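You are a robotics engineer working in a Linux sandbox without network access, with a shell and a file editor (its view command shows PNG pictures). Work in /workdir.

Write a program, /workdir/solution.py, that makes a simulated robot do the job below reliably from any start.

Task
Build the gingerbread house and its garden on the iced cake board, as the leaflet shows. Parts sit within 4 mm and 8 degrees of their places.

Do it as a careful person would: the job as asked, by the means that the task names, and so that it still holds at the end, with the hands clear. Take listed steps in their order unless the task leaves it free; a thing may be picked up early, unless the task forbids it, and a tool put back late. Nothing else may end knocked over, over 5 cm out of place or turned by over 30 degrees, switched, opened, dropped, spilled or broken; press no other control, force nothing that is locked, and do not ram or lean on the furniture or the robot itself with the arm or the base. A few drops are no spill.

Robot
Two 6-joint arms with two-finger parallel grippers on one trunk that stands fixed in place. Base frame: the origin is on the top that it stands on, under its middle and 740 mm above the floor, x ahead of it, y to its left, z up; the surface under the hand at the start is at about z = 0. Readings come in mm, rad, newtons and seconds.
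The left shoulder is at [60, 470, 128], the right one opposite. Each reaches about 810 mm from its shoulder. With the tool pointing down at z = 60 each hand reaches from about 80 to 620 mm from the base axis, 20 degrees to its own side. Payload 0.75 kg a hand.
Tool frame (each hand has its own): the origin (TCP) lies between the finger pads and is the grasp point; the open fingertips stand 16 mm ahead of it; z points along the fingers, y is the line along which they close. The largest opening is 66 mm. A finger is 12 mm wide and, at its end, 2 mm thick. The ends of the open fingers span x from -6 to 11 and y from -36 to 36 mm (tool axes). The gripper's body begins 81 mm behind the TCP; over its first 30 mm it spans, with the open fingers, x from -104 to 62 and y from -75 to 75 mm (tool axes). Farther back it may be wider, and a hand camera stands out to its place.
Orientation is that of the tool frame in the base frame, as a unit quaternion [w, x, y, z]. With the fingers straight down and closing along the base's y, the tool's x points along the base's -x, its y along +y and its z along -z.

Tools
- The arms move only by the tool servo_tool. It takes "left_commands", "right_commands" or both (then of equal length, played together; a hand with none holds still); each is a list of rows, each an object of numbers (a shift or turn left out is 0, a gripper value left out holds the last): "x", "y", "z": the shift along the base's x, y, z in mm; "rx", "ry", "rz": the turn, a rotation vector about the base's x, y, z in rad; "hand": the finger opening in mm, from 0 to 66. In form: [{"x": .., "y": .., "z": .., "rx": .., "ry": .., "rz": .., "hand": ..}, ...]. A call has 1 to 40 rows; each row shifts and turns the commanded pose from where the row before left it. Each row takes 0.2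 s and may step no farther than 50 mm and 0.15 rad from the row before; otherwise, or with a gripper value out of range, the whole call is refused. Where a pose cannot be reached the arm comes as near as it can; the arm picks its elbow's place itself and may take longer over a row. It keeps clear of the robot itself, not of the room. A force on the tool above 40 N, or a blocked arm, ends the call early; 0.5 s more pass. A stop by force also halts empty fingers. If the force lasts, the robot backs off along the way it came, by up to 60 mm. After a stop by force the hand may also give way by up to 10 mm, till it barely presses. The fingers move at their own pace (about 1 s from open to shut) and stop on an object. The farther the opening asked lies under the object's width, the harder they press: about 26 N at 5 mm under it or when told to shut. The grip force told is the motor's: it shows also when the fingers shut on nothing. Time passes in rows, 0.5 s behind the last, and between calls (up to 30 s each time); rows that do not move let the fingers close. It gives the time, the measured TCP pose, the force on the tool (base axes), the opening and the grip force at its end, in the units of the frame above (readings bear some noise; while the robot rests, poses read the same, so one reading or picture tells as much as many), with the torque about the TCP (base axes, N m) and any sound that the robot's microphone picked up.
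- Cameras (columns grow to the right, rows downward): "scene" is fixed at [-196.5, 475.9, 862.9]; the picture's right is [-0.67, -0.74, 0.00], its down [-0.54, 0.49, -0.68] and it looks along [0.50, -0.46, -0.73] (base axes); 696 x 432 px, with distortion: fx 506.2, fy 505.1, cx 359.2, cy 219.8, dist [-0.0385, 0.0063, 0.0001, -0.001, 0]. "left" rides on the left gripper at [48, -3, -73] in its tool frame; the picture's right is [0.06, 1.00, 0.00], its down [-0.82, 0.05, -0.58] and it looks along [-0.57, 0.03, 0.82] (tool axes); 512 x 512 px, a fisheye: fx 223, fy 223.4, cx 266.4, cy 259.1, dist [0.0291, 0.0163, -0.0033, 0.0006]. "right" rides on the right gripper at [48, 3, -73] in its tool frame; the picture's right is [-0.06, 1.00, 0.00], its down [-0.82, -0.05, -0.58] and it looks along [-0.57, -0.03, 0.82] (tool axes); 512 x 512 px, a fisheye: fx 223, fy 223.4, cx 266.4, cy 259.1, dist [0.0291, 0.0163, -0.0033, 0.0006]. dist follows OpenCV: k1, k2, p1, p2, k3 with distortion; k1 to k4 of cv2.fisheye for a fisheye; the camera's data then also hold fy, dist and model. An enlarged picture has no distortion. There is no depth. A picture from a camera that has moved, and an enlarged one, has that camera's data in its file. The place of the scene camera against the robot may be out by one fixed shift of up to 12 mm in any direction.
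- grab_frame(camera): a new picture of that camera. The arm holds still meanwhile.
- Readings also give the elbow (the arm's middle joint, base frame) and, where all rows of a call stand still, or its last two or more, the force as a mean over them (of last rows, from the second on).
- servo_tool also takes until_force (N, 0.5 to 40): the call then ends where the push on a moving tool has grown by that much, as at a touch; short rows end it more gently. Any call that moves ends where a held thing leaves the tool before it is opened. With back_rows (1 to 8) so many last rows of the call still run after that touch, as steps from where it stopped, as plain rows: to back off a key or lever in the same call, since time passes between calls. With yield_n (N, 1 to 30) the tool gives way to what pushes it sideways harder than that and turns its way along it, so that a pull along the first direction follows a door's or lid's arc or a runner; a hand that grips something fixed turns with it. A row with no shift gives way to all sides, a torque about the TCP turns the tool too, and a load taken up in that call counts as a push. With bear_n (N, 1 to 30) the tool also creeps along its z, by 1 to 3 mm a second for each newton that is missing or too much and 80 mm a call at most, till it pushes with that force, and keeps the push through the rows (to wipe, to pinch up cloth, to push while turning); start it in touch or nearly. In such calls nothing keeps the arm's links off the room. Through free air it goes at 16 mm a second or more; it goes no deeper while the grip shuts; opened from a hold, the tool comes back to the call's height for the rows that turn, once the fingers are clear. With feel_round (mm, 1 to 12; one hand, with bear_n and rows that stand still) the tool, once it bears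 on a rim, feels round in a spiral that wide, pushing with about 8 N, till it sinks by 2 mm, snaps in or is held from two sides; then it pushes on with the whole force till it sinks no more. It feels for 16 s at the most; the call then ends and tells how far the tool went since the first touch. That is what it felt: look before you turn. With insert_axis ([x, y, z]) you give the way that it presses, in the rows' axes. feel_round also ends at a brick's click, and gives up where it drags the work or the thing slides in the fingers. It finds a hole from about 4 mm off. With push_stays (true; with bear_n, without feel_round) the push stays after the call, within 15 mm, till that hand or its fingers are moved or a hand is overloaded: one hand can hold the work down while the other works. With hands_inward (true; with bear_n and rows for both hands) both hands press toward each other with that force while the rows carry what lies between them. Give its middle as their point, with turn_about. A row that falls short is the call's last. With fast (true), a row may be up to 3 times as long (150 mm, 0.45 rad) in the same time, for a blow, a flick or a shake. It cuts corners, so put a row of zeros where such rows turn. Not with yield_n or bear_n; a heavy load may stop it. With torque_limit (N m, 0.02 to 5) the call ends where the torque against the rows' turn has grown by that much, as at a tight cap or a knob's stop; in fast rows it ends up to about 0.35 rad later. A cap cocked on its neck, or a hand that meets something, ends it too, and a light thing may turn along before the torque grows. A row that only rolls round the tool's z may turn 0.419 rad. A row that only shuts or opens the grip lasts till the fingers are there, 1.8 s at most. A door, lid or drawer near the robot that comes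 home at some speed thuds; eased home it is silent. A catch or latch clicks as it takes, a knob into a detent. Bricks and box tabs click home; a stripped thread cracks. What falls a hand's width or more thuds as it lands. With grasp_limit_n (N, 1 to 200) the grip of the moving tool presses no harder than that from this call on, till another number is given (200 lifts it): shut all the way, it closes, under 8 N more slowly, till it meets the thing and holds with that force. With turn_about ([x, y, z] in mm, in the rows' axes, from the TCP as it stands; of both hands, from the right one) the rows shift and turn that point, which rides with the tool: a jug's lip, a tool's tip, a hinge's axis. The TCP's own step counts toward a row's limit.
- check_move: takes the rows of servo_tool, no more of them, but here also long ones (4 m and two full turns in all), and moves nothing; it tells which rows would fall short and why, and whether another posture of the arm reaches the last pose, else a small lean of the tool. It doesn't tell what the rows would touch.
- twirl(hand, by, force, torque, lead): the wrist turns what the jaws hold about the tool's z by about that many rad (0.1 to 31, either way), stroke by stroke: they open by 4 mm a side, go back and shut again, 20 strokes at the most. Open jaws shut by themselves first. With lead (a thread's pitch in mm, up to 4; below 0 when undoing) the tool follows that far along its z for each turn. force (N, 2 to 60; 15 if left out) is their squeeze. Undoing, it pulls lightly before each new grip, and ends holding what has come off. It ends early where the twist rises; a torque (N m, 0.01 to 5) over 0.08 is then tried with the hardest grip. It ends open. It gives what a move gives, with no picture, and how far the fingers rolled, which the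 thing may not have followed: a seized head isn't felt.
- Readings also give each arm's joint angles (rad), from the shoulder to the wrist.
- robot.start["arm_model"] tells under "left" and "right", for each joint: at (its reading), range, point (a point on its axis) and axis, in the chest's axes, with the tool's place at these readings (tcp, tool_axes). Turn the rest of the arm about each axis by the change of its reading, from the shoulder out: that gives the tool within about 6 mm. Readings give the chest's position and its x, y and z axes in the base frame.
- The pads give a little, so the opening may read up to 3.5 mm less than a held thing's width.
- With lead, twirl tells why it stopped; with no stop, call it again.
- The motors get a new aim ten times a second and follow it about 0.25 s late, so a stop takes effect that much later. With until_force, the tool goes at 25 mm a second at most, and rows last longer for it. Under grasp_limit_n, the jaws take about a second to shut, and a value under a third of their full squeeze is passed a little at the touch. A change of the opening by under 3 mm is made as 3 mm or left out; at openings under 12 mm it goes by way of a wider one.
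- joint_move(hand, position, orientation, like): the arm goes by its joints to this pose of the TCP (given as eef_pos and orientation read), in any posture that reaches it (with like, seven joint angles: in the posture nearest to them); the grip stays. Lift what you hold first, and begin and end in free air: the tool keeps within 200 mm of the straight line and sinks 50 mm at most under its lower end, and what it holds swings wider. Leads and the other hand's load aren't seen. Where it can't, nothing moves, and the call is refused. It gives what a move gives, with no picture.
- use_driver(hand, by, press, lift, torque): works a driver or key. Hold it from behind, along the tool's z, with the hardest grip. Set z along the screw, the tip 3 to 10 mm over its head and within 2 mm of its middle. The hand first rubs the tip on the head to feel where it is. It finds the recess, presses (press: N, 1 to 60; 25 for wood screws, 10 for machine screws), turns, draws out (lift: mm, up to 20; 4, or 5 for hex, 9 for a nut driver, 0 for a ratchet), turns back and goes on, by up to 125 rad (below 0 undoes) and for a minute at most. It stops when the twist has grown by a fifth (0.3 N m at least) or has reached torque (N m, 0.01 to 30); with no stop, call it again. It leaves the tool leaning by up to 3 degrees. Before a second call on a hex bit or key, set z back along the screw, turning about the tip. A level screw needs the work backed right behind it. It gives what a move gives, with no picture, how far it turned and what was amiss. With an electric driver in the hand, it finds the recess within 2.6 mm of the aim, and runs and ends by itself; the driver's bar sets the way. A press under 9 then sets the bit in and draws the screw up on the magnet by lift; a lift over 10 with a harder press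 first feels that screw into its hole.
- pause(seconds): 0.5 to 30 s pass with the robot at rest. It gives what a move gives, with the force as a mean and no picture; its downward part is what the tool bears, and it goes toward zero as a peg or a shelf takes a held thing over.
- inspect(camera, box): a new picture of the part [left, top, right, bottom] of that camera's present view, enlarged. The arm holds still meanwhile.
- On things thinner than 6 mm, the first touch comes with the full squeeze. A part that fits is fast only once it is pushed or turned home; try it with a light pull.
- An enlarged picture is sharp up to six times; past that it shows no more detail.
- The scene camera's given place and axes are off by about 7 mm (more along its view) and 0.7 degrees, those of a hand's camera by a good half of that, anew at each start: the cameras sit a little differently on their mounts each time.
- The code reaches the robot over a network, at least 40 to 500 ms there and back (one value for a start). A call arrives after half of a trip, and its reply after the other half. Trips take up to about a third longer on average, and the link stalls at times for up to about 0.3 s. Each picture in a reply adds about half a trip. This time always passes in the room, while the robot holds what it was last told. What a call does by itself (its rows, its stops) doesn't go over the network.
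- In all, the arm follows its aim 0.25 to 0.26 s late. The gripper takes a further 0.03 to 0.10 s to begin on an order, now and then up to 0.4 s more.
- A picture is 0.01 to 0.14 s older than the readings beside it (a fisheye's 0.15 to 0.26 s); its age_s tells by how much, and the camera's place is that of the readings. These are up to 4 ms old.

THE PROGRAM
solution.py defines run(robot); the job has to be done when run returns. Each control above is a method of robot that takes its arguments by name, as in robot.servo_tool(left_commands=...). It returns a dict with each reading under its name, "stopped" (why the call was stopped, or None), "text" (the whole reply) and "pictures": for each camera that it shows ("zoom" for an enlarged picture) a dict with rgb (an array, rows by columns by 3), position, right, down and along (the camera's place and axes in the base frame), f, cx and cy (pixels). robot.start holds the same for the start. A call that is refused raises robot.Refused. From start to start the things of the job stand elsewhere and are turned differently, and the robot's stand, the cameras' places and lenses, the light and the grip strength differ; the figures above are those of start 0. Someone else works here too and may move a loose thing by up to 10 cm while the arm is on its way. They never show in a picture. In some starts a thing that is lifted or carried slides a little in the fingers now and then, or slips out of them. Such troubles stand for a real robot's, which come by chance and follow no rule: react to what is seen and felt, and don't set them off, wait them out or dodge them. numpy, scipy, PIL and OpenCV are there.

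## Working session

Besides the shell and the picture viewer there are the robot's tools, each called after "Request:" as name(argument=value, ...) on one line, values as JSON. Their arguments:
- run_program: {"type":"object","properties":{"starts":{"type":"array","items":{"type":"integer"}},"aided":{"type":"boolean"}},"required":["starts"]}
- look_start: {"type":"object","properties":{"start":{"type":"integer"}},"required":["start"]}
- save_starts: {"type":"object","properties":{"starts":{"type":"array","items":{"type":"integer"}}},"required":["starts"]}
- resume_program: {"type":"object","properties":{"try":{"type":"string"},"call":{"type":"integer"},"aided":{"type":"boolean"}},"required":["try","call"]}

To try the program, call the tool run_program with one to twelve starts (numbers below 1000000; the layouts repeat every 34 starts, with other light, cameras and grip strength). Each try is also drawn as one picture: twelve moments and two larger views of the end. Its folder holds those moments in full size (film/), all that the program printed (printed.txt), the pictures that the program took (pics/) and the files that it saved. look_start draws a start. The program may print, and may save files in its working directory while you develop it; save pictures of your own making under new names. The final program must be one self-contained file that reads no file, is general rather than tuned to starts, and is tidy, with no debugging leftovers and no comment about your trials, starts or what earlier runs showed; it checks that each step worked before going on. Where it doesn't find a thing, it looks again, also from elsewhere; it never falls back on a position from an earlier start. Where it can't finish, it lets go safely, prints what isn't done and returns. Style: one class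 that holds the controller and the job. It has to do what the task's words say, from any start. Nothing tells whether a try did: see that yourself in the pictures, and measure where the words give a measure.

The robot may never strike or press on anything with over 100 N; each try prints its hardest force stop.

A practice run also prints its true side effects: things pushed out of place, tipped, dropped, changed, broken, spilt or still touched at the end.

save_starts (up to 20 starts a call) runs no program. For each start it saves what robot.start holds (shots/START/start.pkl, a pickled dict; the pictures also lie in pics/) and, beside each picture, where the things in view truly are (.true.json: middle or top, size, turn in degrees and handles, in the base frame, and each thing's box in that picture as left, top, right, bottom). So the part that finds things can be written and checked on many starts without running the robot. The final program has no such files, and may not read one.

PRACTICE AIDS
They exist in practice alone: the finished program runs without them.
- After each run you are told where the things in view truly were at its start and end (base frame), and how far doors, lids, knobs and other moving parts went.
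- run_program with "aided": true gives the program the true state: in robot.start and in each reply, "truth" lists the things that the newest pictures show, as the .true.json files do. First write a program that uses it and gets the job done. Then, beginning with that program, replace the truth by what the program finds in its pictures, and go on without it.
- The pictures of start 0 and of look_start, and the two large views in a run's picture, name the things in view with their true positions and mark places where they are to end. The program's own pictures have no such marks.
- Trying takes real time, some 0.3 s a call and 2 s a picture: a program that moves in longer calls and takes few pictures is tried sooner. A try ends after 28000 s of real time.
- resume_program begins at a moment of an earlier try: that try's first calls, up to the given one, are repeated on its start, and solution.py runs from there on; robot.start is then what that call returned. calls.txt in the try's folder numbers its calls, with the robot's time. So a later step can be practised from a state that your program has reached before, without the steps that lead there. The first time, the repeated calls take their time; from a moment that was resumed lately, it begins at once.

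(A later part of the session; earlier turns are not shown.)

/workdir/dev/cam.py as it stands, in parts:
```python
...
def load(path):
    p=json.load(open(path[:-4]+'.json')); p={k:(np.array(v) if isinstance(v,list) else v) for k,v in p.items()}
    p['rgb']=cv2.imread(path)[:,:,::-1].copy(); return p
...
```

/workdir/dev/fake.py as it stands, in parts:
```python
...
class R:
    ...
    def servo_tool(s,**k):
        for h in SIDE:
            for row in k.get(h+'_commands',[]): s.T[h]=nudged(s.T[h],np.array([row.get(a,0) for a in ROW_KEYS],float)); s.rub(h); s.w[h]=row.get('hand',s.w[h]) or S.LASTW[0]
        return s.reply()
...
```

```bash
cd /workdir; cat src/kit.py
```

```text
from vision import *
from arm import *

# ---------------------------------------------------------------- the gripper

PINCH, LEAFLET_FOOT = np.array([3.2, 0.0, 10.0]), 470.0
FINGERS = [solid((BLACK, [np.r_[block((-1.8, 8.2), (-0.1, 1.6), [15]), block((-18.3, 17), (4.5, 21.6), [-30])] * flip]),
                 (OTHER, [np.r_[block((-18, 17), (5, 21), [-29]), block((-30, 31), (3, 27), (-41, -54)),
                                block((-21, 21), (4, 26), [-75])] * flip])) for flip in ([1, 1, 1], [1, -1, 1])]
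PALM = solid((OTHER, [block((-24, 24), (-75, 75), (-75, -102)), block((24, 60), (-13, 13), (-72, -100)),
                      block((-104, -30), (-26, 26), (-91, -140)), block((-38, 38), (-38, 38), (-102, -240))]))
FOREARM_BODY = solid((OTHER, [block((-40, 300), (-42, 42), (-38, 38))]))
ROOM = placed(solid((OTHER, [block((-200, 700), (-700, 700), (-40, 0)), lathe([(62, 0), (62, 75)], sides=8),
                             np.r_[lathe([(34, 0)], 12, sides=8), lathe([(34, 700)], -112, sides=8)],
                             plate([(LEAFLET_FOOT, 0), (700, 0), (700, 420)], 800, -50),
                             block((-200, 700), (-640, -578), (0, 700))]
                     + [block(xs, (y - half, y + half), (0, top)) for y in (470, -470)
                        for xs, half, top in (((-60, 160), 105, 100), ((0, 120), 60, 300))])), np.eye(4))

# ---------------------------------------------------------------- the kit, in mm
# A biscuit's frame lies in the middle of its foot, with x along it and z up. A roof's frame lies under it.

THICK, ICING, TRAY = 6.65, 14.0, 10.0


def biscuits(*outlines):
    return [plate(outline, THICK) for outline in outlines]


def oblong(left, right, low, high):
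    return [(left, low), (right, low), (right, high), (left, high)]


def gable_body(doorway):
    sides = biscuits(oblong(36, 44, 0, 30.2), [(44, 0), (58, 0), (58, 50), (50.9, 57.1), (44, 64)],
                     [(50.9, 57.1), (58.7, 63.5), (64.3, 57.7), (58, 50)])
    sides += biscuits(oblong(13, 36, 0, doorway)) if doorway else []
    middle = biscuits([(-36, doorway), (36, doorway), (36, 72), (0, 108), (-36, 72)])
    pane = plate(oblong(-9.5, 9.5, 57, 77) if doorway else oblong(-15, 15, 31, 62), THICK + 0.1)
    return solid((GINGER, mirrored(sides) + middle), (OTHER, [pane]))


def notched(half, height, notch, depth, flare):
    """A slab with two notches in its foot, where it crosses the gables."""
    inner, outer = 40 - notch, 40 + notch
    ends = biscuits([(outer + flare[0], 0), (half, 0), (half, depth), (outer, depth), (outer, flare[1])])
    middle = [(side * x, z) for x, z in ((inner - flare[0], 0), (inner, flare[1]), (inner, depth)) for side in (1, -1)]
    return mirrored(ends) + biscuits(middle, oblong(-half, half, depth, height))


def tree_body(split):
    sides = biscuits([(4.2, 0), (26.7, 0), (14.6, 24.2), (4.2, 24.2)],
                     [(4.2, 24.2), (21.6, 24.2), (9.5, 47.2), (4.2, 47.2)])
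    if split:
        sides += biscuits([(4.2, 47.2), (15.6, 47.2), (6.9, 61.6), (4.2, 61.6)])
        return solid((GREEN, mirrored(sides) + biscuits(oblong(-4.2, 4.2, 0, 31.6))))
    top = biscuits(oblong(-4.2, 4.2, 32.7, 47.2), [(-15.6, 47.2), (15.6, 47.2), (0, 73)])
    return solid((GREEN, mirrored(sides) + top))


def cane_body():
    """Fourteen stripes up the stem and ten round the hook, white and red by turns."""
    def stripe(T, length):
        return carry(T, lathe([(3.9, -length / 2), (3.9, length / 2)], sides=12))

    stripes = [stripe(pose(z=z), 4) for z in range(2, 56, 4)]
    stripes += [stripe(pose(11, 0, 56, pitch=angle) @ pose(-10.83), 3.82) for angle in range(10, 200, 20)]
    return solid((RED, stripes[1::2]), (OTHER, stripes[::2]))


def board_body():
    def rail(x, y, yaw, offset, length):
        profile = [(0, 0), (4.25, 0), (4.25, 11.35), (3.75, 11.7), (1.5, 11.7), (0, 9.5)]
        return carry(pose(x, y, ICING, yaw) @ pose(offset), plate(profile, length))

    def rails(x, y, yaw, length):
        return [rail(x, y, yaw + side, 4.23, length) for side in (90, -90)]

    def stops(x, y, yaw, offset):
        return [rail(x, y, yaw + side, offset, 8.8) for side in (0, 180)]

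    blue = rails(0, 85, 0, 61) + stops(0, 85, 0, 59.2) + stops(0, 5, 0, 59.2)
    blue += rails(-21, -25, 90, 16.7) + stops(-21, -25, 90, 13.1) + [lathe([(9, ICING), (9, ICING + 16.1)], 92, -40)]
    blue += mirrored(rails(24, 5, 0, 13) + rails(80, -98, 0, 46.9) + stops(80, -98, 0, 33.2)
                     + rails(102, 34.5, 90, 11.5) + rails(102, 65.5, 90, 11.5) + stops(102, 50, 90, 28.1)
                     + [lathe([(10.5, ICING), (10.5, ICING + 16.2)], 26, -98)])
    path = [lathe([(7.15, ICING - 1), (7.15, ICING + 0.5)], x, -26 - 19 * k)
            for k, x in enumerate((-0.85, 4.35, 8.9, 5.7, -0.2))]
    return solid((BLUE, blue), (COCOA, path), (WHITE, [block((-138, 138), (-118, 118), (0, 10.5)),
                                                       block((-134, 134), (-114, 114), (1, ICING))]))


def across(points, yaws, width, cost=0.0, roll=0.0, eye=-np.inf, spare=14.0, within=np.eye(4)):
    """Lines along which the fingers may close: through points of the frame within, along its y turned by each yaw.

    The fingers open by spare more than the width, and the hand's camera has to be higher than eye."""
    opening = min(width + spare, 66.0)
    return [Record(T=within @ pose(*point, yaw, roll=roll), width=width, opening=opening, cost=cost, eye=eye)
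            for point in points for yaw in yaws]


def rim_to_rim(spots, width, cost, upright=False, **more):
    """Lines across a flat part at spots (x, z), along its x or upright; those near its faces serve as it lies flat."""
    yaw, roll = (0, 90) if upright else (90, 0)
    return [line for y in (0, 3.4, -3.4)
            for line in across([(x, y, z) for x, z in spots], [yaw], width, cost + abs(y), roll, **more)]


def faces(body, step, to_biscuit=np.eye(4), cost=0.0):
    """Lines through a biscuit's faces, a little within its rim."""
    grid = block(np.arange(-9, 10) * step, [0], np.arange(1, 110, step))
    ring = carry(pose(roll=90), lathe([(1, 0)], sides=12))
    covered = [(distances(body, carry(to_biscuit, (grid[:, None] + radius * ring).reshape(-1, 3)), 1) < 0)
               .reshape(len(grid), -1).mean(1) for radius in (2.0, 5.5, 16.0)]
    return [across([point], [0], 7.0, cost + 4 * (1 - share), within=to_biscuit)[0]
            for point, core, share, wide in zip(grid, *covered) if core == 1 and share > 0.55 and wide < 1]


def rack(length):
    return solid((OTHER, [block((-length / 2, length / 2), (-8.5, 8.5), (-TRAY, 12))]))


def socket(radius, height):
    return solid((OTHER, [lathe([(radius, -TRAY), (radius, height)], sides=12)]))


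def kind(body, lines, rests, holder=None, twin=True, far=None):
    """A sort of part: its body, where it can be pinched, how it can lie, what holds it upright, its look from afar."""
    size = np.prod(body.highs - body.lows, axis=1)
    rests = [pose(z=-carry(T, body.corners)[:, 2].min()) @ T for T in rests]
    colours = [colour for colour in dict.fromkeys((far or body).colours) if colour != OTHER]
    return Record(body=body, far=far or body, colours=colours, lines=lines, rests=rests, holder=holder,
                  grasps=None, templates={}, centre=size @ body.middles / size.sum(),
                  twins=[pose(), pose(yaw=180)] if twin else [pose()],
                  flip=pose(*2 * body.middle, pitch=180) if twin else pose(yaw=180))


def make_kinds():
    flat = [pose(), pose(roll=90)]
    roof_frame = pose(0, -41.7, THICK / 2, roll=-90)
    window, doorway, pointed, split = gable_body(0), gable_body(47.8), tree_body(False), tree_body(True)
    wall = solid((GINGER, notched(57.8, 59.5, 4.23, 30.5, (2, 1.5))))
    slab = (GINGER, [carry(roof_frame, piece) for piece in notched(57.6, 83.4, 4.83, 13.9, (1.9, 3.7))])
    roof = solid(slab, (RED, [lathe([(8.6, THICK), (8.6, 16.4), (6.55, 22.8)], sides=14)]))
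    fence = solid((GINGER, biscuits(*[[(x, 0), (x + 16, 0), (x + 16, 25.5), (x + 8, 33.4), (x, 25.5)]
                                      for x in (-32, -16, 0, 16)])))
    arch = [(11.85 * np.cos(a), 31.2 + 12.15 * np.sin(a)) for a in np.linspace(0, np.pi, 9)]
    door = solid((COCOA, biscuits([(-11.85, 0), (11.85, 0)] + arch)))
    disc = lathe([(12.55, -3.4), (13.9, -2), (13.9, 2), (12.55, 3.4)], sides=24)
    lollipop = solid((YELLOW, [carry(pose(z=53.2, roll=90), disc)]), (WHITE, [lathe([(2.5, 0), (2.5, 40)], sides=10)]))
    chimney = solid((COCOA, mirrored([plate([(0, 13.2), (13.1, 0), (15.7, 0), (15.7, 34), (0, 34)], 21.6)])),
                    (WHITE, [block((-16.35, 16.35), (-11.35, 11.35), (34, 36.9))]))
    prongs = rim_to_rim([(51, 42), (-51, 42)], 14, 3, spare=5)
    boughs = rim_to_rim([(0, 25)], 43, 3) + rim_to_rim([(0, 48)], 31, 4)
    legs = rim_to_rim([(35.5, 24), (-35.5, 24)], 45, 3)
    cane, round_about = cane_body(), range(0, 180, 30)
    gumdrop = across([(0, 0, 14)], round_about, 17.4, eye=55) + across([(0, 0, 16.5)], round_about, 17.4, 1, eye=55)
    eaves = rim_to_rim([(51.2, 6), (-51.2, 6)], 12.8, 6, spare=6, within=roof_frame)
    return {
        'window gable': kind(window, faces(window, 7) + prongs, flat, rack(62)),
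        'doorway gable': kind(doorway, faces(doorway, 7) + prongs + legs, flat, rack(62)),
        'wall': kind(wall, faces(wall, 6.5) + rim_to_rim([(0, 30), (22, 30), (-22, 30)], 60, 3, True), flat, rack(62)),
        'door': kind(door, faces(door, 5) + rim_to_rim([(0, 15), (0, 26)], 24, 2), flat, rack(17)),
        'roof': kind(roof, gumdrop + eaves + faces(solid(slab), 12.5, roof_frame @ pose(z=6), 3),
                     [pose(), pose(roll=158), pose(roll=202)], twin=False),
        'chimney': kind(chimney, across([(0, 0, 24)], [0], 22) + across([(0, 0, 24)], [90], 32, 0.5)
                        + across([(9, 0, 16), (-9, 0, 16)], [0], 22, 1), flat + [pose(pitch=90), pose(roll=180)]),
        'split-top tree': kind(split, faces(split, 4.5) + boughs, flat, rack(40)),
        'pointed tree': kind(pointed, faces(pointed, 4.5) + boughs, flat, rack(40)),
        'fence': kind(fence, faces(fence, 4) + rim_to_rim([(8, 17), (-8, 17)], 34, 3, True), flat, rack(47)),
        'lollipop': kind(lollipop, across([(0, 0, 53), (0, 0, 58)], [0], 7) + rim_to_rim([(0, 53)], 28, 2)
                         + across([(0, 0, 28)], round_about, 5, 2), [pose(), pose(roll=89)], socket(12, 17)),
        'cane': kind(cane, across([(3.3, 0, 63.7), (11.1, 0, 67), (0, 0, 55)], [0], 8)
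                     + rim_to_rim([(0, 22), (0, 38)], 8, 2) + across([(0, 0, 30), (0, 0, 45)], round_about, 8, 1.5),
                     flat + [pose(roll=-90)], socket(13, 25), twin=False, far=solid((STRIPED, cane.clouds)))}


def step(name, place, depth, lean=0.0):
    """A step of the leaflet: a part goes to a place on the board; it first touches depth before that.

    It comes from straight above, or from a way that leans by so many degrees toward the board's x."""
    return Record(name=name, place=place, depth=depth, up=pose(pitch=lean)[:3, 2])


LEAFLET = ([step('window gable', pose(0, 85, ICING), 11.7), step('doorway gable', pose(0, 5, ICING), 11.7)]
           + [step('wall', pose(x, 45, ICING, 90), 72.0) for x in (40, -40)]
           + [step('door', pose(-21, -25, ICING, 90), 11.7)]
           + [step('roof', pose(31.1 * s, 45, ICING + 77.1, 90 * s, roll=45), 14.2, -34 * s) for s in (1, -1)]
           + [step('chimney', pose(0, 67, ICING + 104.7), 8.0)]
           + [step('split-top tree', pose(x, 50, ICING, 90), 11.7) for x in (102, -102)]
           + [step('pointed tree', pose(x, 50, ICING), 61.8) for x in (102, -102)]
           + [step('fence', pose(x, -98, ICING), 11.7) for x in (80, -80)]
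           + [step('lollipop', pose(92, -40, ICING), 16.2)]
           + [step('cane', pose(26 * s, -98, ICING, 90 - 90 * s), 16.2) for s in (1, -1)])
```

```bash
cd /workdir; cat > solution.py <<'E'
def run(robot):
    print([k for k in robot.start if 'truth' in k])
    for t in robot.start.get('truth', []):
        if 'roof' in str(t): print(str(t)[:400])
E
```

```text
(no output)
```

Request:
resume_program(try="023_start25", call=511, aided=true)

```text
start 25: the program ran to its end; ended at 1057 s after 0 calls; force stops 0; side effects: house roof1 broken; picture: runs/024_start25/film.png
truly, at the start (base frame, mm): iced cake board middle [324.0, -46.0, 15.0], turned -93.0 degrees; doorway gable middle [434.0, 359.0, 64.0], turned -89.0 degrees; gingerbread wall middle [369.0, 358.0, 40.0], turned -89.0 degrees; gingerbread roof middle [238.0, 327.0, 22.0], turned 179.0 degrees; window gable middle [435.0, 215.0, 64.0], turned -89.0 degrees; gingerbread wall middle [370.0, 214.0, 40.0], turned -89.0 degrees; gingerbread roof middle [209.0, 210.0, 22.0], turned -87.0 degrees; split-top tree biscuit middle [360.0, -255.0, 41.0], turned -90.0 degrees; pointed tree biscuit middle [425.0, -255.0, 46.0], turned -90.0 degrees; gingerbread fence middle [285.0, -258.0, 27.0], turned -90.0 degrees; candy cane middle [360.0, -447.0, 46.0], turned -90.0 degrees; split-top tree biscuit middle [360.0, -345.0, 41.0], turned -90.0 degrees; pointed tree biscuit middle [425.0, -345.0, 46.0], turned -90.0 degrees; gingerbread fence middle [285.0, -353.0, 27.0], turned -90.0 degrees; candy cane middle [425.0, -447.0, 46.0], turned -90.0 degrees; chocolate door biscuit middle [215.0, -255.0, 32.0], turned -90.0 degrees
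truly, at the end (base frame, mm): iced cake board middle [324.0, -46.0, 15.0], turned -93.0 degrees; doorway gable middle [329.0, -47.0, 68.0], turned -93.0 degrees; gingerbread wall middle [367.0, -88.0, 44.0], turned -3.0 degrees; gingerbread roof middle [238.0, 327.0, 22.0], turned 179.0 degrees; window gable middle [409.0, -51.0, 68.0], turned -93.0 degrees; gingerbread wall middle [372.0, -10.0, 44.0], turned 177.0 degrees; gingerbread roof middle [367.0, -88.0, 99.0], turned -3.0 degrees; split-top tree biscuit middle [360.0, -255.0, 41.0], turned -90.0 degrees; pointed tree biscuit middle [425.0, -255.0, 46.0], turned -90.0 degrees; gingerbread fence middle [285.0, -258.0, 27.0], turned -90.0 degrees; candy cane middle [360.0, -447.0, 46.0], turned -90.0 degrees; split-top tree biscuit middle [360.0, -345.0, 41.0], turned -90.0 degrees; pointed tree biscuit middle [425.0, -345.0, 46.0], turned -90.0 degrees; gingerbread fence middle [285.0, -353.0, 27.0], turned -90.0 degrees; candy cane middle [425.0, -447.0, 46.0], turned -90.0 degrees; chocolate door biscuit middle [301.0, -24.0, 36.0], turned -3.0 degrees
['truth']
{'name': 'gingerbread roof', 'centre': [238.0, 327.0, 22.0], 'size': [116.0, 84.0, 24.0], 'yaw': 179.0, 'tilt': 0, 'foot_top_z': [10.0, 35.0]}
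{'name': 'gingerbread roof', 'centre': [367.0, -88.0, 99.0], 'size': [116.0, 84.0, 24.0], 'yaw': -3.0, 'tilt': 45, 'foot_top_z': [60.0, 137.0]}
```

```bash
cd /workdir; for d in runs/01[89]_* runs/02[0-3]_*; do grep -h "ROUTE roof" $d/log.txt | sed -E "s/array//g; s/ +/ /g; s|^|${d#runs/} |" | cut -c1-150; done | grep -v "( *\[ *-\?0\., -\?0\., 1[46]\.\]), ([^)]*))\]"; cat src/plan.py
```

```text
018_start69 [623 1102s] ROUTE roof [('left', ([-0., 0., 14.]), ([ 0.22, -0.13, -0.97])), ('right', ([-50., 28., 3.]), ([ 0.97, -0.26, -0. ])), ('left'
018_start69 [980 2018s] ROUTE roof [('left', ([ 0., 0., 14.]), ([-0. , -0.26, -0.97])), ('right', ([25., 28., 3.]), ([-0.5 , -0.87, -0. ])), ('left', 
018_start69 [1059 2194s] ROUTE roof [('left', ([ 1., -1., 16.]), ([ 0.65, -0.23, -0.73])), ('right', ([-13., -35., 3.]), ([0.71, 0.71, 0. ])), ('left'
018_start69 [1108 2317s] ROUTE roof [('left', ([ 0., -0., 16.]), ([ 0.01, -0.67, -0.74])), ('right', ([-50., 28., 3.]), ([ 0.87, -0.5 , -0. ]))] 20.24
018_start72 [435 903s] ROUTE roof [('right', ([ 0., 0., 16.]), ([ 0. , 0.71, -0.71])), ('left', ([ 0., 28., 3.]), ([ 0., -1., -0.]))] 14.5649782650292
018_start75 [466 832s] ROUTE roof [('left', ([ 0., 0., 14.]), ([ 0.22, 0.13, -0.97])), ('right', ([-50., 15., 3.]), ([ 0.97, -0.26, -0. ])), ('left', 
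018_start79 [373 752s] ROUTE roof [('left', ([ 0., 0., 14.]), ([-0.26, 0. , -0.97])), ('right', ([50., 28., 3.]), ([-0.97, -0.26, -0. ])), ('left', ([
018_start81 [530 962s] ROUTE roof [('left', ([ 0., 0., 14.]), ([ 0.13, -0.22, -0.97])), ('right', ([25., 28., 3.]), ([-0.26, -0.97, -0. ])), ('left', 
020_start102 [1124 2626s] ROUTE roof [('left', ([ 2., -2., 17.]), ([-0.72, 0.45, -0.53])), ('right', ([ 0., 28., 3.]), ([-0.26, -0.97, -0. ]))] 11.572
020_start105 [861 2218s] ROUTE roof [('left', ([ 0., 0., 14.]), ([ 0.13, -0.22, -0.97])), ('right', ([-50., 28., 3.]), ([ 0.97, -0.26, -0. ])), ('left
020_start105 [911 2444s] ROUTE roof [('left', ([ 0., 0., 14.]), ([-0. , -0.26, -0.97])), ('right', ([25., 28., 3.]), ([-0.5 , -0.87, -0. ])), ('left',
020_start105 [999 2707s] ROUTE roof [('left', ([ 0., 0., 14.]), ([-0.26, 0. , -0.97])), ('right', ([50., 28., 3.]), ([-0.97, -0.26, -0. ])), ('left', 
020_start105 [1251 3286s] ROUTE roof [('right', ([ 1., 4., 15.]), ([ 0.02, 0.26, -0.97]))] 2.4216149914375427
020_start105 [1258 3321s] ROUTE roof [('right', ([-1., -4., 15.]), ([-0.02, -0.24, -0.97])), ('left', ([50., 28., 3.]), ([-0.97, -0.26, -0. ])), ('rig
020_start105 [1519 3758s] ROUTE roof [('left', ([ 1., -3., 13.]), ([-0. , -0.16, -0.99]))] 2.6797505057995683
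021_start139 [377 834s] ROUTE roof [('left', ([ 0., 0., 14.]), ([-0.13, -0.22, -0.97])), ('right', ([50., 28., 3.]), ([-0.97, -0.26, -0. ])), ('left',
021_start144 [395 794s] ROUTE roof [('left', ([ 0., 0., 14.]), ([-0.22, -0.13, -0.97])), ('right', ([50., 28., 3.]), ([-0.97, -0.26, -0. ])), ('left',
021_start146 [446 919s] ROUTE roof [('left', ([ 0., 0., 14.]), ([ 0.13, -0.22, -0.97])), ('right', ([-50., 28., 3.]), ([ 0.97, -0.26, -0. ])), ('left'
021_start154 [428 837s] ROUTE roof [('left', ([-0., 0., 14.]), ([ 0.22, -0.13, -0.97])), ('right', ([-50., 28., 3.]), ([ 0.97, -0.26, -0. ])), ('left'
022_start171 [478 962s] ROUTE roof [('left', ([-0., 0., 14.]), ([ 0.22, -0.13, -0.97])), ('right', ([-50., 28., 3.]), ([ 0.97, -0.26, -0. ])), ('left'
022_start173 [388 837s] ROUTE roof [('left', ([ 0., 0., 14.]), ([-0.13, -0.22, -0.97])), ('right', ([50., 28., 3.]), ([-0.97, -0.26, -0. ])), ('left',
022_start177 [479 935s] ROUTE roof [('left', ([ 0., 0., 14.]), ([ 0.22, 0.13, -0.97])), ('right', ([-50., 15., 3.]), ([ 0.97, -0.26, -0. ])), ('left',
022_start178 [448 958s] ROUTE roof [('left', ([ 0., 0., 14.]), ([-0.26, 0. , -0.97])), ('right', ([50., 28., 3.]), ([-0.97, -0.26, -0. ])), ('left', (
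022_start184 [447 997s] ROUTE roof [('left', ([-0., 0., 14.]), ([ 0.26, 0. , -0.97])), ('right', ([-50., 15., 3.]), ([ 0.97, -0.26, -0. ])), ('left', 
022_start184 [581 1279s] ROUTE roof [('left', ([ 0., 0., 15.]), ([ 0.13, 0.22, -0.97]))] 2.372217632286932
023_start21 [825 2687s] ROUTE roof [('left', ([-0., 0., 14.]), ([ 0.26, 0. , -0.97])), ('right', ([-50., 15., 3.]), ([ 0.97, -0.26, -0. ])), ('left', 
023_start24 [464 1266s] ROUTE roof [('left', ([ 0., 0., 14.]), ([ 0.13, -0.22, -0.97])), ('right', ([-50., 28., 3.]), ([ 0.97, -0.26, -0. ])), ('left'
023_start25 [403 1021s] ROUTE roof [('right', ([-0., 0., 16.]), ([-0.61, 0.35, -0.71])), ('left', ([12., 28., 3.]), ([-0.26, -0.97, -0. ]))] 14.090831
from kit import *

# ---------------------------------------------------------------- choosing grasps

UP = np.array([0, 0, 1.0])
OTHER_HAND = {'left': 'right', 'right': 'left'}
STAND_OFF, HAND_OVER_COST = 40.0, 3.0
FINGER_POINTS = np.vstack([block((-1.8, 3.2, 8.2), [0.7], [15]), block((-5, 2, 10), (1, 5), [6]),
                           block((-11, 13), [7], [-10]), block((-30, 31), [15], [-45])])
GROUND = solid((OTHER, [block((-150, 150), (-150, 150), (-10, 0))]))


def hand_at(T, width):
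    """The gripper's bodies at the tool pose T."""
    return [placed(body, T @ frame((0, y, 0), np.eye(3)))
            for body, y in zip(FINGERS + [PALM], (width / 2, -width / 2, 0))]


def raised(T, height, up=UP):
    return frame(height * up, np.eye(3)) @ T


def backed(T, length):
    return T @ frame((0, 0, -length), np.eye(3))


def stand_off(T, width, things):
    """How far a hand has to draw back from the tool pose T to be well clear of things."""
    return next((back for back in (STAND_OFF, 52, 64)
                 if clearance(hand_at(backed(T, back), width), things, 13, 13) >= 13), 76)


def grasps(sort):
    """All tool poses, in the frame of a sort of part, at which the fingers can close on it, with their costs."""
    if sort.grasps is None:
        turns = np.array([pose(pitch=a) @ pose(yaw=b) @ pose(*-PINCH) for a in range(0, 360, 15) for b in (0, 180)])
        T = np.array([line.T @ turns for line in sort.lines]).reshape(-1, 4, 4)
        lines = [line for line in sort.lines for _ in turns]
        steps = np.arange(0, 40, 2.0)
        behind = (T[:, None] @ np.c_[PINCH - steps[:, None] * [0, 0, 1], np.ones(len(steps))][..., None])[..., :3, 0]
        depth = ((distances(sort.body, behind.reshape(-1, 3), 1) < 0).reshape(len(T), -1) * steps).max(1)
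        extra, eye = (depth - 14).clip(0) / 8 + (8 - depth).clip(0) / 4, (T @ (48, 0, -73, 1))[:, 2]
        sort.grasps = [changed(line, T=T[k], cost=line.cost + extra[k], fits=None) for k, line in enumerate(lines)
                       if depth[k] <= 22 and eye[k] > line.eye]
    return sort.grasps


def fits(sort, grasp):
    """Whether the hand gets round the part, and shuts on it, without meeting it anywhere else."""
    if grasp.fits is None:
        part = [placed(sort.body, np.eye(4))]
        stages = [(0, grasp.width + 2)] + [(back, grasp.opening) for back in (0, 15)]
        grasp.fits = all(clearance(hand_at(backed(grasp.T, back), width), part, 1, 0.7) >= 0.7
                         for back, width in stages)
    return grasp.fits


def strain(sort, part, tools, postures):
    """The cost of holding a part at tool poses: by their tilt, its leverage, the joints' limits and the stretch."""
    lever = (tools @ np.r_[PINCH, 1] - part @ np.r_[sort.centre, 1])[..., :2]
    room = np.min([leeway(q) for q in postures], axis=0)
    tilt = np.degrees(np.arccos(np.clip(-tools[..., 2, 2], -1, 1)))
    cost = (tilt / 40) ** 2 + np.hypot(1, np.linalg.norm(lever, axis=-1) / 10) - 1 + ((8 - room).clip(0) / 5) ** 2
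    return np.where(room > 1, cost + ((52 - np.degrees(postures[0][..., 2])).clip(0) / 8) ** 2, np.inf)


def crowding(room):
    return np.where(room >= 1.5, (8 - room) ** 2 / 14 + 2 * np.maximum(3.5 - room, 0) ** 2, np.inf)


def station(sort, part, rise, things, joints, choices, cost):
    """A pose at which a part is taken or left along the straight way rise, with each hand's costs there.

    How near the hand comes to other things is at first judged by a few points of its fingers."""
    tools = part @ np.array([grasp.T for grasp in choices])
    ways = (tools, raised(tools, 1, rise), backed(tools, STAND_OFF))
    costs = {hand: cost + strain(sort, part, tools, [joints(hand, T) for T in ways]) for hand in SIDE}
    live = np.nonzero(np.isfinite(np.minimum(*costs.values())))[0]
    spans = np.array([(0, choices[k].opening / 2, 0) for k in live]).reshape(-1, 1, 3)
    points = np.concatenate([(FINGER_POINTS + spans) * [1, side, 1] for side in (1, -1)], 1)
    points = (points @ tools[live, :3, :3].transpose(0, 2, 1) + tools[live, None, :3, 3]).reshape(-1, 3)
    room = np.full(len(choices), 8.0)
    for thing in things:
        apart = distances(thing.body, carry(inverse(thing.T), points), 8).reshape(len(live), 2 * len(FINGER_POINTS))
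        room[live] = np.minimum(room[live], apart.min(1))
    costs = {hand: costs[hand] + crowding(room) for hand in SIDE}
    return Record(sort=sort, part=part, rise=rise, things=things, choices=choices, costs=costs, room=room,
                  checked=set())


def check_station(place, k):
    """Puts right a station's costs by how near the whole hand comes to other things; gives what that adds."""
    if k in place.checked:
        return 0.0
    grasp, room = place.choices[k], place.room[k]
    T = place.part @ grasp.T
    stages = [(backed(T, back), grasp.opening) for back in (0, 15, STAND_OFF)]
    stages += [(raised(T, share, place.rise), grasp.width) for share in (0, 1 / 3, 2 / 3, 1)]
    for T, width in stages:
        room = clearance(hand_at(T, width), place.things, room, 1.5) if room >= 1.5 else room
    more = crowding(room) - crowding(place.room[k]) if room >= 1.5 and fits(place.sort, grasp) else np.inf
    place.checked.add(k)
    for costs in place.costs.values():
        costs[k] += more
    return more


MID_AIR = np.array([pose(270, 0, 275, yaw, roll=roll) @ pose(pitch=pitch) for yaw in range(0, 360, 20)
                    for roll in (0, 45, 90, -45, -90) for pitch in range(0, 360, 20)])
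HAND_BALLS = np.array([(3, 0, 11, 7), (0, 0, -12, 13), (0, 0, -48, 29), (42, 0, -86, 16), (-67, 0, -115, 32)])


def meeting(sort, giver, given, taken, things, joints):
    """The cost and the part's pose for a hand-over from the giver's grasp to the other hand's."""
    room = 10.0
    for back in (0, 15):
        for a, b in ((given, taken), (taken, given)):
            room = clearance(hand_at(backed(a.T, back), a.opening), hand_at(b.T, b.width), room, 4)
            if room < 4:
                return np.inf, None
    poses = MID_AIR @ frame(-(given.T[:3, 3] + taken.T[:3, 3]) / 2, np.eye(3))
    poses = poses[np.argsort(-SIDE[giver] * (poses @ (given.T[:, 2] - taken.T[:, 2]))[:, 1])[:400]]
    pairs = ((giver, given), (OTHER_HAND[giver], taken))
    costs = sum(strain(sort, poses, poses @ grasp.T, [joints(hand, backed(poses @ grasp.T, back)) for back in (0, 60)])
                for hand, grasp in pairs) / 2
    for k in np.argsort(costs)[:4]:
        bodies = [body for _, grasp in pairs for body in hand_at(poses[k] @ grasp.T, grasp.opening)]
        if np.isfinite(costs[k]) and clearance(bodies + [placed(sort.body, poses[k])], things, 20, 20) >= 20:
            return HAND_OVER_COST + costs[k] + (10 - room) ** 2 / 16, poses[k]
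    return np.inf, None


def hand_over_bounds(tools):
    """For each two grasps, about the least that a hand-over between them costs."""
    balls = (tools @ np.c_[HAND_BALLS[:, :3], np.ones(len(HAND_BALLS))].T)[:, :3].transpose(2, 0, 1)
    room = np.full((len(tools), len(tools)), 10.0)
    for a, first in zip(balls, HAND_BALLS[:, 3]):
        for b, second in zip(balls, HAND_BALLS[:, 3]):
            room = np.minimum(room, cdist(a, b) - first - second)
    facing = tools[:, :3, 2] @ tools[:, :3, 2].T
    return np.where((room > 2) & (facing < 0.4), HAND_OVER_COST + 1.5 - facing + (10 - room) ** 2 / 16, np.inf)


def plan_route(sort, source, goals, things, joints, held=None, shunned=()):
    """The cheapest way of a part from its source, or from the (hand, grasp) that holds it, to one of the goals.

    The source is (pose, rise), goals are (pose, rise, cost); grasps like the shunned ones cost more.
    Gives the legs, each with a hand, its grasp and the part's pose at its end, which is a hand-over in mid-air on all
    but the last; none if there is no way. The graph of grasps begins with hopeful costs; those on its best path are
    worked out till that path holds."""
    choices = grasps(sort) + ([held[1]] if held else [])
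    places = [station(sort, T, rise, things, joints, choices, cost) for T, rise, cost in goals]
    ground = placed(GROUND, pose(*source[0][:2, 3], carry(source[0], sort.body.corners)[:, 2].min()))
    start = station(sort, *source, things + [ground], joints, choices, 0)
    own, swaps, met = np.array([grasp.cost for grasp in choices]), None, {}
    tools = np.array([grasp.T for grasp in choices])
    for T in shunned:
        parallel = (tools * T)[:, :3, :3].sum((1, 2)) > 2.85
        own += 1.5 * (parallel & (np.linalg.norm((tools - T)[:, :3, 3], axis=1) < 14))
    if held:
        start.costs = {hand: np.r_[np.full(len(own) - 1, np.inf), 0 if hand == held[0] else np.inf] for hand in SIDE}
        start.checked = {len(own) - 1}
    best, route = np.inf, []
    for patience in np.arange(0, 8, 0.01):
        paths = []
        for hand in SIDE:
            reached, trail = start.costs[hand] + own, []
            while len(trail) < 4:
                ends = reached + np.array([place.costs[hand] for place in places])
                paths.append((ends.min(), hand, *np.unravel_index(ends.argmin(), ends.shape), trail))
                live = np.nonzero(reached + HAND_OVER_COST + 2 < min(path[0] for path in paths))[0]
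                if not len(live):
                    break
                swaps = swaps or dict(zip(SIDE, np.tile(hand_over_bounds(tools), (2, 1, 1))))
                steps = reached[live, None] + swaps[hand][live]
                reached, trail, hand = steps.min(0) + own, trail + [live[steps.argmin(0)]], OTHER_HAND[hand]
        bound, hand, goal, k, trail = min(paths, key=lambda path: path[0])
        if best <= bound + patience:
            break
        legs = [Record(hand=hand, k=k, end=places[goal].part)]
        for earlier in trail[::-1]:
            legs.insert(0, Record(hand=OTHER_HAND[legs[0].hand], k=earlier[legs[0].k]))
        cost = bound + check_station(start, legs[0].k) + check_station(places[goal], k)
        for leg in legs[1:]:
            own[leg.k] += 0 if fits(sort, choices[leg.k]) else np.inf
            cost += 0 if np.isfinite(own[leg.k]) else np.inf
        for leg, later in zip(legs, legs[1:]):
            key = (leg.hand, leg.k, later.k)
            if key not in met and np.isfinite(cost):
                more, met[key] = meeting(sort, leg.hand, choices[leg.k], choices[later.k], things, joints)
                cost, swaps[leg.hand][key[1:]] = cost + more - swaps[leg.hand][key[1:]], more
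            leg.end = met.get(key)
        if cost < best:
            best, route = cost, [Record(hand=leg.hand, grasp=choices[leg.k], end=leg.end, cost=cost) for leg in legs]
    return route


# ---------------------------------------------------------------- ways through the air, and places to look from

JOINT_LEVERS = np.array([650.0, 650.0, 500.0, 260.0, 300.0, 130.0])
REST = {hand: backward(hand, pose(330, -385 * side, 265) @ DOWN) for hand, side in SIDE.items()}


def lifted(q, height):
    """A posture in which the shoulder alone has raised the tool by about height."""
    return q - [0, height / 550, 0, 0, 0, 0]


def find_way(hand, start, end, bodies, things, margin, detours=0):
    """Postures from start to end between which bodies(q), the arm and its load, keep clear of things; or None.

    Beside the usual ways over the top it may try so many more postures near either end."""
    def room(q):
        return clearance(bodies(q), things, 40.0)

    def passable(a, b):
        length, done = np.linalg.norm((b - a) * JOINT_LEVERS), 0.0
        while done < length:
            q = a + (b - a) * done / length
            need = min(margin, *(least + 0.1 * np.linalg.norm((q - tip) * JOINT_LEVERS) for tip, least, _ in tips))
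            spare = room(q) - need
            if spare < 0 or leeway(q) < min(0, *(slack - 0.5 for _, _, slack in tips)):
                return False
            done += spare + max(need, 0) / 2 + 2
        return True

    tips = [(q, room(q) - 1.5, leeway(q)) for q in (start, end)]
    nodes = [start, end, REST[hand], lifted(REST[hand], 90)]
    for q in (start, end):
        nodes += [lifted(q, height) for height in (40, 90, 160, 240)]
        nodes += [backward(hand, move(forward(hand, q), 60)) for move in (backed, raised)]
        nodes += [np.r_[lifted(q, 160)[:3], REST[hand][3:5], q[5]], np.r_[REST[hand][:3], q[3:]]]
        nodes += [np.r_[q[0], -0.05, elbow, q[3:]] for elbow in (1.5, 1.9)]
        nodes += list(lifted(q, 30) + np.random.default_rng(0).normal(size=(detours, 6)) * 35 / JOINT_LEVERS)
    lengths = cdist(nodes * JOINT_LEVERS, nodes * JOINT_LEVERS) + 40
    good = set()
    while True:
        total, before = dijkstra(lengths, indices=0, return_predecessors=True)
        if not np.isfinite(total[1]):
            return None
        path = [1]
        while path[0] != 0:
            path.insert(0, before[path[0]])
        for a, b in sorted(set(zip(path, path[1:])) - good):
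            if not passable(nodes[a], nodes[b]):
                lengths[a, b] = lengths[b, a] = np.inf
                break
            good.add((a, b))
        else:
            return [nodes[k] for k in path[1:]]


def sighting(eye, target, mount, slants):
    """Tool poses whose camera lies at eye and sees the target beside the fingers, slant degrees off their way."""
    way = target - eye
    facing = pose(*eye, np.degrees(np.arctan2(way[1], way[0])), np.degrees(np.arccos(unit(way)[2])))
    return np.array([facing @ pose(yaw=spin) @ pose(pitch=slant) @ pose(*-mount[:3, 3])
                     for slant in slants for spin in range(0, 360, 30)])


def vantage_points(marks, things, other=None):
    """Places around some marks, best first: near, unhidden, and adding much to what another hand sees."""
    centre = marks.mean(0)
    ways = np.array([pose(yaw=around, pitch=-up)[:3, 0] for up in (15, 28, 42, 58, 75) for around in range(0, 360, 15)])
    free = np.array([first_met(things, mark, ways)[0] for mark in marks])
    worth = np.where(ways[:, 2] < 0.3, 0.8, 1.0)
    if other:
        worth *= 0.1 + np.linalg.norm(np.cross(ways, unit(other.camera.T[:3, 3] - centre)), axis=1) ** 2
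        worth *= 0.6 + 0.4 * np.abs(ways @ other.tool.T[:3, 1])
    places = [((free[:, k] > reach).mean() ** 2 * share / np.sqrt(reach), k, reach)
              for k, share in enumerate(worth) for reach in (170, 220, 280, 350)]
    return [centre + ways[k] * reach for score, k, reach in sorted(places, reverse=True) if score > 0.002]
```

```bash
cd /workdir; cat > dev/mkreplay.py <<'E'
"""mkreplay.py run from to: a solution.py that repeats the recorded moves of calls from+1..to"""
import sys,pickle
run,a,b=sys.argv[1],int(sys.argv[2]),int(sys.argv[3])
rows=pickle.load(open('/workdir/runs/%s/rows.pkl'%run,'rb'))
T={int(l.split()[0]):float(l.split()[1]) for l in open('/workdir/runs/%s/calls.txt'%run) if l[0].isdigit()}
calls=[(k,T[k-1],rows[k-1][1],rows[k-1][2]['left_eef_pos']) for k in range(a+1,b+1) if rows[k-1][0]=='servo_tool']
open('/workdir/solution.py','w').write('''import time
CALLS=%r
def run(robot):
    clock=robot.start.get('clock',0); log=open('log.txt','w')
    for k,t,args,was in CALLS:
        if clock and t>clock: time.sleep(min(t-clock,10))
        r=robot.servo_tool(**args); clock=r['clock']
        print(k,clock,r['left_eef_pos'],was,r['left_ft_force'],r['left_wrist_torque'],r['left_width'],r['left_grasp_force'],r['right_width'],r['right_grasp_force'],file=log)
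    log.close()
'''%calls)
E
python3 dev/mkreplay.py 023_start25 446 450; head -c 600 solution.py; python3 - <<'E'
import pickle,glob,re,numpy as np
for d in sorted(glob.glob('runs/018_*')+glob.glob('runs/02[0-3]_*')):
    try: rows=pickle.load(open(d+'/rows.pkl','rb'))
    except Exception: continue
    out=[]
    for k,(c,a,r) in enumerate(rows):
        if c!='servo_tool': continue
        h=[x for x in a if x.endswith('_commands')][0][:-9]; o='left' if h=='right' else 'right'
        if a[h+'_commands'][0].get('hand')==0 and r[o+'_grasp_force']>5 and r[h+'_width']>2:
            p=next(x[2] for x in rows[k-1::-1] if x[0]=='servo_tool')
            if max(r[h+'_width'],r[o+'_width'])>13 and max(r[h+'_width'],r[o+'_width'])<18.5:
                out.append('%d: giver %.1f>%.1f f%.0f taker %.1f f%.0f'%(k+1,p[o+'_width'],r[o+'_width'],r[o+'_grasp_force'],r[h+'_width'],r[h+'_grasp_force']))
    if out: print(d[5:],' | '.join(out[:4]))
E
```

```text
import time
CALLS=[(447, 960.8, {'left_commands': [{'hand': 0.0}, {'x': 0.0}], 'grasp_limit_n': 16.0}, [261.9, 23.9, 284.9]), (448, 963.4, {'right_commands': [{'x': 0.3, 'y': 0.8, 'z': -4.8, 'rx': -0.0113, 'ry': 0.0077, 'rz': -0.0004}, {'x': 0.0}]}, [261.8, 23.8, 284.9]), (449, 964.6, {'right_commands': [{'hand': 31.4}, {'x': 0.0}], 'grasp_limit_n': 16.0}, [263.3, 24.7, 284.5]), (450, 966.0, {'right_commands': [{'x': 0.2, 'y': -7.8, 'z': 5.8, 'rx': 0.0016, 'ry': -0.0038, 'rz': -0.0002}, {'x': 1.8, 'y': -5.0, 'z': 1.9, 'rx': -0.001, 'ry': 0.0001, 'rz': -0.0003}, {'x': 1.8, 'y': -4.9, 'z': 1.9, 018_start69 658: giver 15.5>16.3 f16 taker 5.9 f17 | 685: giver 5.9>5.9 f17 taker 16.3 f14 | 1010: giver 15.2>15.9 f16 taker 5.9 f18 | 1029: giver 5.9>5.9 f17 taker 16.6 f16
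018_start72 473: giver 15.6>16.2 f14 taker 6.1 f14
018_start75 498: giver 15.6>16.3 f17 taker 6.1 f17 | 515: giver 5.8>5.8 f17 taker 16.7 f16
018_start79 407: giver 16.0>16.3 f14 taker 6.1 f13 | 428: giver 6.1>6.1 f14 taker 16.3 f13
018_start81 566: giver 15.6>16.0 f14 taker 6.1 f14 | 589: giver 5.9>6.1 f14 taker 15.8 f15
020_start102 1139: giver 15.5>15.9 f17 taker 5.9 f18
020_start105 1030: giver 15.6>16.5 f17 taker 6.0 f17 | 1054: giver 5.6>5.8 f16 taker 16.3 f16 | 1139: giver 0.0>0.0 f15 taker 15.5 f14 | 1241: giver 0.0>0.0 f15 taker 15.0 f15
021_start139 413: giver 15.5>16.1 f16 taker 6.0 f15 | 430: giver 5.9>5.9 f15 taker 16.5 f14
021_start144 426: giver 15.5>16.3 f15 taker 5.9 f17 | 444: giver 5.8>5.9 f16 taker 16.6 f15
021_start146 486: giver 15.5>16.2 f16 taker 5.9 f17 | 506: giver 5.7>5.9 f17 taker 16.6 f14
021_start154 463: giver 15.7>15.9 f16 taker 6.1 f16 | 481: giver 5.8>6.1 f16 taker 16.5 f14
022_start171 516: giver 15.6>16.1 f16 taker 6.0 f17 | 534: giver 5.8>6.0 f17 taker 16.3 f16
022_start173 419: giver 15.7>16.0 f14 taker 6.1 f14 | 439: giver 5.8>6.1 f13 taker 16.3 f13
022_start177 511: giver 15.4>16.1 f16 taker 6.1 f20 | 539: giver 5.9>5.9 f15 taker 16.5 f15
022_start178 480: giver 15.8>16.6 f16 taker 6.0 f17 | 498: giver 5.8>5.9 f17 taker 16.4 f16
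022_start184 480: giver 15.6>16.3 f17 taker 6.1 f16 | 497: giver 5.7>5.7 f16 taker 16.3 f14
023_start21 910: giver 0.0>0.0 f17 taker 15.3 f13
023_start24 499: giver 15.6>16.3 f16 taker 5.9 f17 | 517: giver 5.7>5.8 f16 taker 16.5 f14
023_start25 447: giver 15.4>15.9 f16 taker 5.1 f16
```

```bash
cd /workdir; for d in runs/023_*; do echo $d $(grep -h "grasped" $d/log.txt | awk '{print $4"/"$5}'); done; ls runs/023_start25/v04[3-5]* runs/023_start25/v4[3-5]* 2>/dev/null | head -20; ls runs/023_start25 | sed -n 10,16p; ls runs/023_start25/pics | head -5
```

```text
runs/023_start20 5.6/7.0 5.9/7.0 5.6/7.0 5.2/7.0 5.6/7.0 5.9/7.0 15.4/17.4 15.7/17.4 29.4/32 6.3/7.0 5.9/7.0 5.9/7.0 5.2/7.0 30.8/31 30.4/31 5.9/7.0 5.9/7.0 5.2/7 7.0/8 7.0/8
runs/023_start21 5.8/7.0 5.8/7.0 5.8/7.0 5.4/7.0 5.8/7.0 6.1/7.0 16.0/17.4 15.3/17.4 16.0/17.4 20.1/22 6.5/7.0 6.1/7.0 4.8/7.0 6.1/7.0 6.5/7.0 5.8/7.0 5.8/7.0 5.8/7.0 5.8/7 7.1/8 7.1/8
runs/023_start22 5.8/7.0 5.3/7.0 5.0/7.0 5.3/7.0 4.8/7.0 4.8/7.0 5.5/7.0 15.4/17.4 15.6/17.4 20.4/22 6.5/7.0 5.8/7.0 4.6/7.0 5.5/7.0 6.0/7.0 4.8/7.0 5.3/7.0 5.8/7.0 4.8/7 7.0/8 7.0/8
runs/023_start23 5.3/7.0 4.8/7.0 5.5/7.0 5.6/7.0 4.8/7.0 5.7/7.0 4.8/7.0 6.0/7.0 15.5/17.4 15.5/17.4 20.2/22 6.6/7.0 6.6/7.0 6.0/7.0 30.2/31 5.3/7.0 5.5/7.0 5.3/7 7.0/8 7.1/8
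runs/023_start24 5.6/7.0 5.8/7.0 5.5/7.0 5.7/7.0 6.0/7.0 6.0/7.0 15.7/17.4 5.9/7.0 16.5/17.4 15.7/17.4 29.3/32 6.2/7.0 6.2/7.0 6.0/7.0 6.4/7.0 5.2/7.0 5.3/7.0 5.0/7.0 5.4/7 7.2/8 7.2/8
runs/023_start25 5.4/7.0 5.4/7.0 5.1/7.0 4.3/7.0 5.4/7.0 5.9/7.0 15.4/17.4 5.1/7.0 15.4/17.4 20.2/22 6.5/7.0 5.7/7.0 6.2/7.0 30.2/31 5.7/7.0 5.7/7.0 5.7/7 7.0/8 7.0/8
runs/023_start26 5.8/7.0 5.8/7.0 5.5/7.0 5.8/7.0 6.0/7.0 15.5/17.4 15.8/17.4 20.2/22 6.5/7.0 6.0/7.0 4.5/7.0 6.0/7.0 6.2/7.0 5.0/7.0 5.2/7.0 5.2/7.0 5.8/7 7.0/8 7.0/8
runs/023_start27 5.7/7.0 5.8/7.0 5.8/7.0 5.0/7.0 5.7/7.0 6.0/7.0 15.5/17.4 15.8/17.4 20.2/22 6.4/7.0 6.0/7.0 6.3/7.0 30.2/31 5.8/7.0 5.8/7.0 5.7/7 7.1/8 7.2/8
runs/023_start25/v0434r.jpg
runs/023_start25/v0437l.jpg
runs/023_start25/v0442l.jpg
runs/023_start25/v0454l.jpg
runs/023_start25/v0455r.jpg
runs/023_start25/v0456l.jpg
runs/023_start25/v0457r.jpg
start.pkl
survey76.pkl
v0005l.jpg
v0007l.jpg
v0009l.jpg
v0011l.jpg
v0014l.jpg
000_left.json
000_left.png
000_right.json
000_right.png
000_scene.json
```

Request:
resume_program(try="023_start25", call=446)

```text
start 25: the program ran to its end; ended at 969 s after 4 calls; force stops 0; side effects: house roof1 broken; house roof1 is still touched; picture: runs/025_start25/film.png
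truly, at the start (base frame, mm): iced cake board middle [324.0, -46.0, 15.0], turned -93.0 degrees; doorway gable middle [434.0, 359.0, 64.0], turned -89.0 degrees; gingerbread wall middle [369.0, 358.0, 40.0], turned -89.0 degrees; gingerbread roof middle [238.0, 327.0, 22.0], turned 179.0 degrees; window gable middle [435.0, 215.0, 64.0], turned -89.0 degrees; gingerbread wall middle [370.0, 214.0, 40.0], turned -89.0 degrees; gingerbread roof middle [209.0, 210.0, 22.0], turned -87.0 degrees; split-top tree biscuit middle [360.0, -255.0, 41.0], turned -90.0 degrees; pointed tree biscuit middle [425.0, -255.0, 46.0], turned -90.0 degrees; gingerbread fence middle [285.0, -258.0, 27.0], turned -90.0 degrees; candy cane middle [360.0, -447.0, 46.0], turned -90.0 degrees; split-top tree biscuit middle [360.0, -345.0, 41.0], turned -90.0 degrees; pointed tree biscuit middle [425.0, -345.0, 46.0], turned -90.0 degrees; gingerbread fence middle [285.0, -353.0, 27.0], turned -90.0 degrees; candy cane middle [425.0, -447.0, 46.0], turned -90.0 degrees; chocolate door biscuit middle [215.0, -255.0, 32.0], turned -90.0 degrees
truly, at the end (base frame, mm): iced cake board middle [324.0, -46.0, 15.0], turned -93.0 degrees; doorway gable middle [329.0, -47.0, 68.0], turned -94.0 degrees; gingerbread wall middle [367.0, -88.0, 44.0], turned -3.0 degrees; gingerbread roof middle [238.0, 327.0, 22.0], turned 179.0 degrees; window gable middle [409.0, -51.0, 68.0], turned -94.0 degrees; gingerbread wall middle [372.0, -10.0, 44.0], turned 177.0 degrees; gingerbread roof middle [266.0, -8.0, 256.0], turned -10.0 degrees; split-top tree biscuit middle [360.0, -255.0, 41.0], turned -90.0 degrees; pointed tree biscuit middle [425.0, -255.0, 46.0], turned -90.0 degrees; gingerbread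 fence middle [285.0, -258.0, 27.0], turned -90.0 degrees; candy cane middle [360.0, -447.0, 46.0], turned -90.0 degrees; split-top tree biscuit middle [360.0, -345.0, 41.0], turned -90.0 degrees; pointed tree biscuit middle [425.0, -345.0, 46.0], turned -90.0 degrees; gingerbread fence middle [285.0, -353.0, 27.0], turned -90.0 degrees; candy cane middle [425.0, -447.0, 46.0], turned -90.0 degrees; chocolate door biscuit middle [301.0, -24.0, 36.0], turned -3.0 degrees
```

```bash
cd /workdir; cat $(ls -d runs/*_start25 | tail -1)/log.txt
```

```text
447 963.4 [261.9, 24.0, 284.8] [261.9, 23.9, 284.9] [-3.4, 1.0, 0.1] [0.17, -0.09, 0.01] 5.1 16.6 15.9 16.2
448 964.6 [261.8, 23.9, 284.8] [261.8, 23.8, 284.9] [-3.3, 2.3, 0.1] [-0.02, -0.06, 0.02] 5.1 15.8 15.9 15.3
449 966.0 [263.4, 24.5, 284.4] [263.3, 24.7, 284.5] [-3.5, 5.6, -0.3] [-0.37, -0.05, 0.03] 5.1 16.0 30.8 0.2
450 968.4 [263.6, 24.6, 284.1] [263.5, 24.8, 284.2] [-3.1, 5.3, -0.4] [-0.3, -0.02, -0.01] 5.1 16.1 30.8 0.1
```

```bash
cd /workdir; python3 dev/mkreplay.py 023_start25 446 446
```

```text
(no output)
```

Request:
resume_program(try="023_start25", call=446)

```text
start 25: the program ran to its end; ended at 961 s after 0 calls; force stops 0; side effects: house roof1 is still touched; picture: runs/026_start25/film.png
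truly, at the start (base frame, mm): iced cake board middle [324.0, -46.0, 15.0], turned -93.0 degrees; doorway gable middle [434.0, 359.0, 64.0], turned -89.0 degrees; gingerbread wall middle [369.0, 358.0, 40.0], turned -89.0 degrees; gingerbread roof middle [238.0, 327.0, 22.0], turned 179.0 degrees; window gable middle [435.0, 215.0, 64.0], turned -89.0 degrees; gingerbread wall middle [370.0, 214.0, 40.0], turned -89.0 degrees; gingerbread roof middle [209.0, 210.0, 22.0], turned -87.0 degrees; split-top tree biscuit middle [360.0, -255.0, 41.0], turned -90.0 degrees; pointed tree biscuit middle [425.0, -255.0, 46.0], turned -90.0 degrees; gingerbread fence middle [285.0, -258.0, 27.0], turned -90.0 degrees; candy cane middle [360.0, -447.0, 46.0], turned -90.0 degrees; split-top tree biscuit middle [360.0, -345.0, 41.0], turned -90.0 degrees; pointed tree biscuit middle [425.0, -345.0, 46.0], turned -90.0 degrees; gingerbread fence middle [285.0, -353.0, 27.0], turned -90.0 degrees; candy cane middle [425.0, -447.0, 46.0], turned -90.0 degrees; chocolate door biscuit middle [215.0, -255.0, 32.0], turned -90.0 degrees
truly, at the end (base frame, mm): iced cake board middle [324.0, -46.0, 15.0], turned -93.0 degrees; doorway gable middle [329.0, -47.0, 68.0], turned -94.0 degrees; gingerbread wall middle [367.0, -88.0, 44.0], turned -3.0 degrees; gingerbread roof middle [238.0, 327.0, 22.0], turned 179.0 degrees; window gable middle [409.0, -51.0, 68.0], turned -94.0 degrees; gingerbread wall middle [372.0, -10.0, 44.0], turned 177.0 degrees; gingerbread roof middle [265.0, -8.0, 256.0], turned -11.0 degrees; split-top tree biscuit middle [360.0, -255.0, 41.0], turned -90.0 degrees; pointed tree biscuit middle [425.0, -255.0, 46.0], turned -90.0 degrees; gingerbread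 fence middle [285.0, -258.0, 27.0], turned -90.0 degrees; candy cane middle [360.0, -447.0, 46.0], turned -90.0 degrees; split-top tree biscuit middle [360.0, -345.0, 41.0], turned -90.0 degrees; pointed tree biscuit middle [425.0, -345.0, 46.0], turned -90.0 degrees; gingerbread fence middle [285.0, -353.0, 27.0], turned -90.0 degrees; candy cane middle [425.0, -447.0, 46.0], turned -90.0 degrees; chocolate door biscuit middle [301.0, -24.0, 36.0], turned -3.0 degrees
```

```bash
cd /workdir; python3 dev/mkreplay.py 023_start25 446 447
```

```text
(no output)
```

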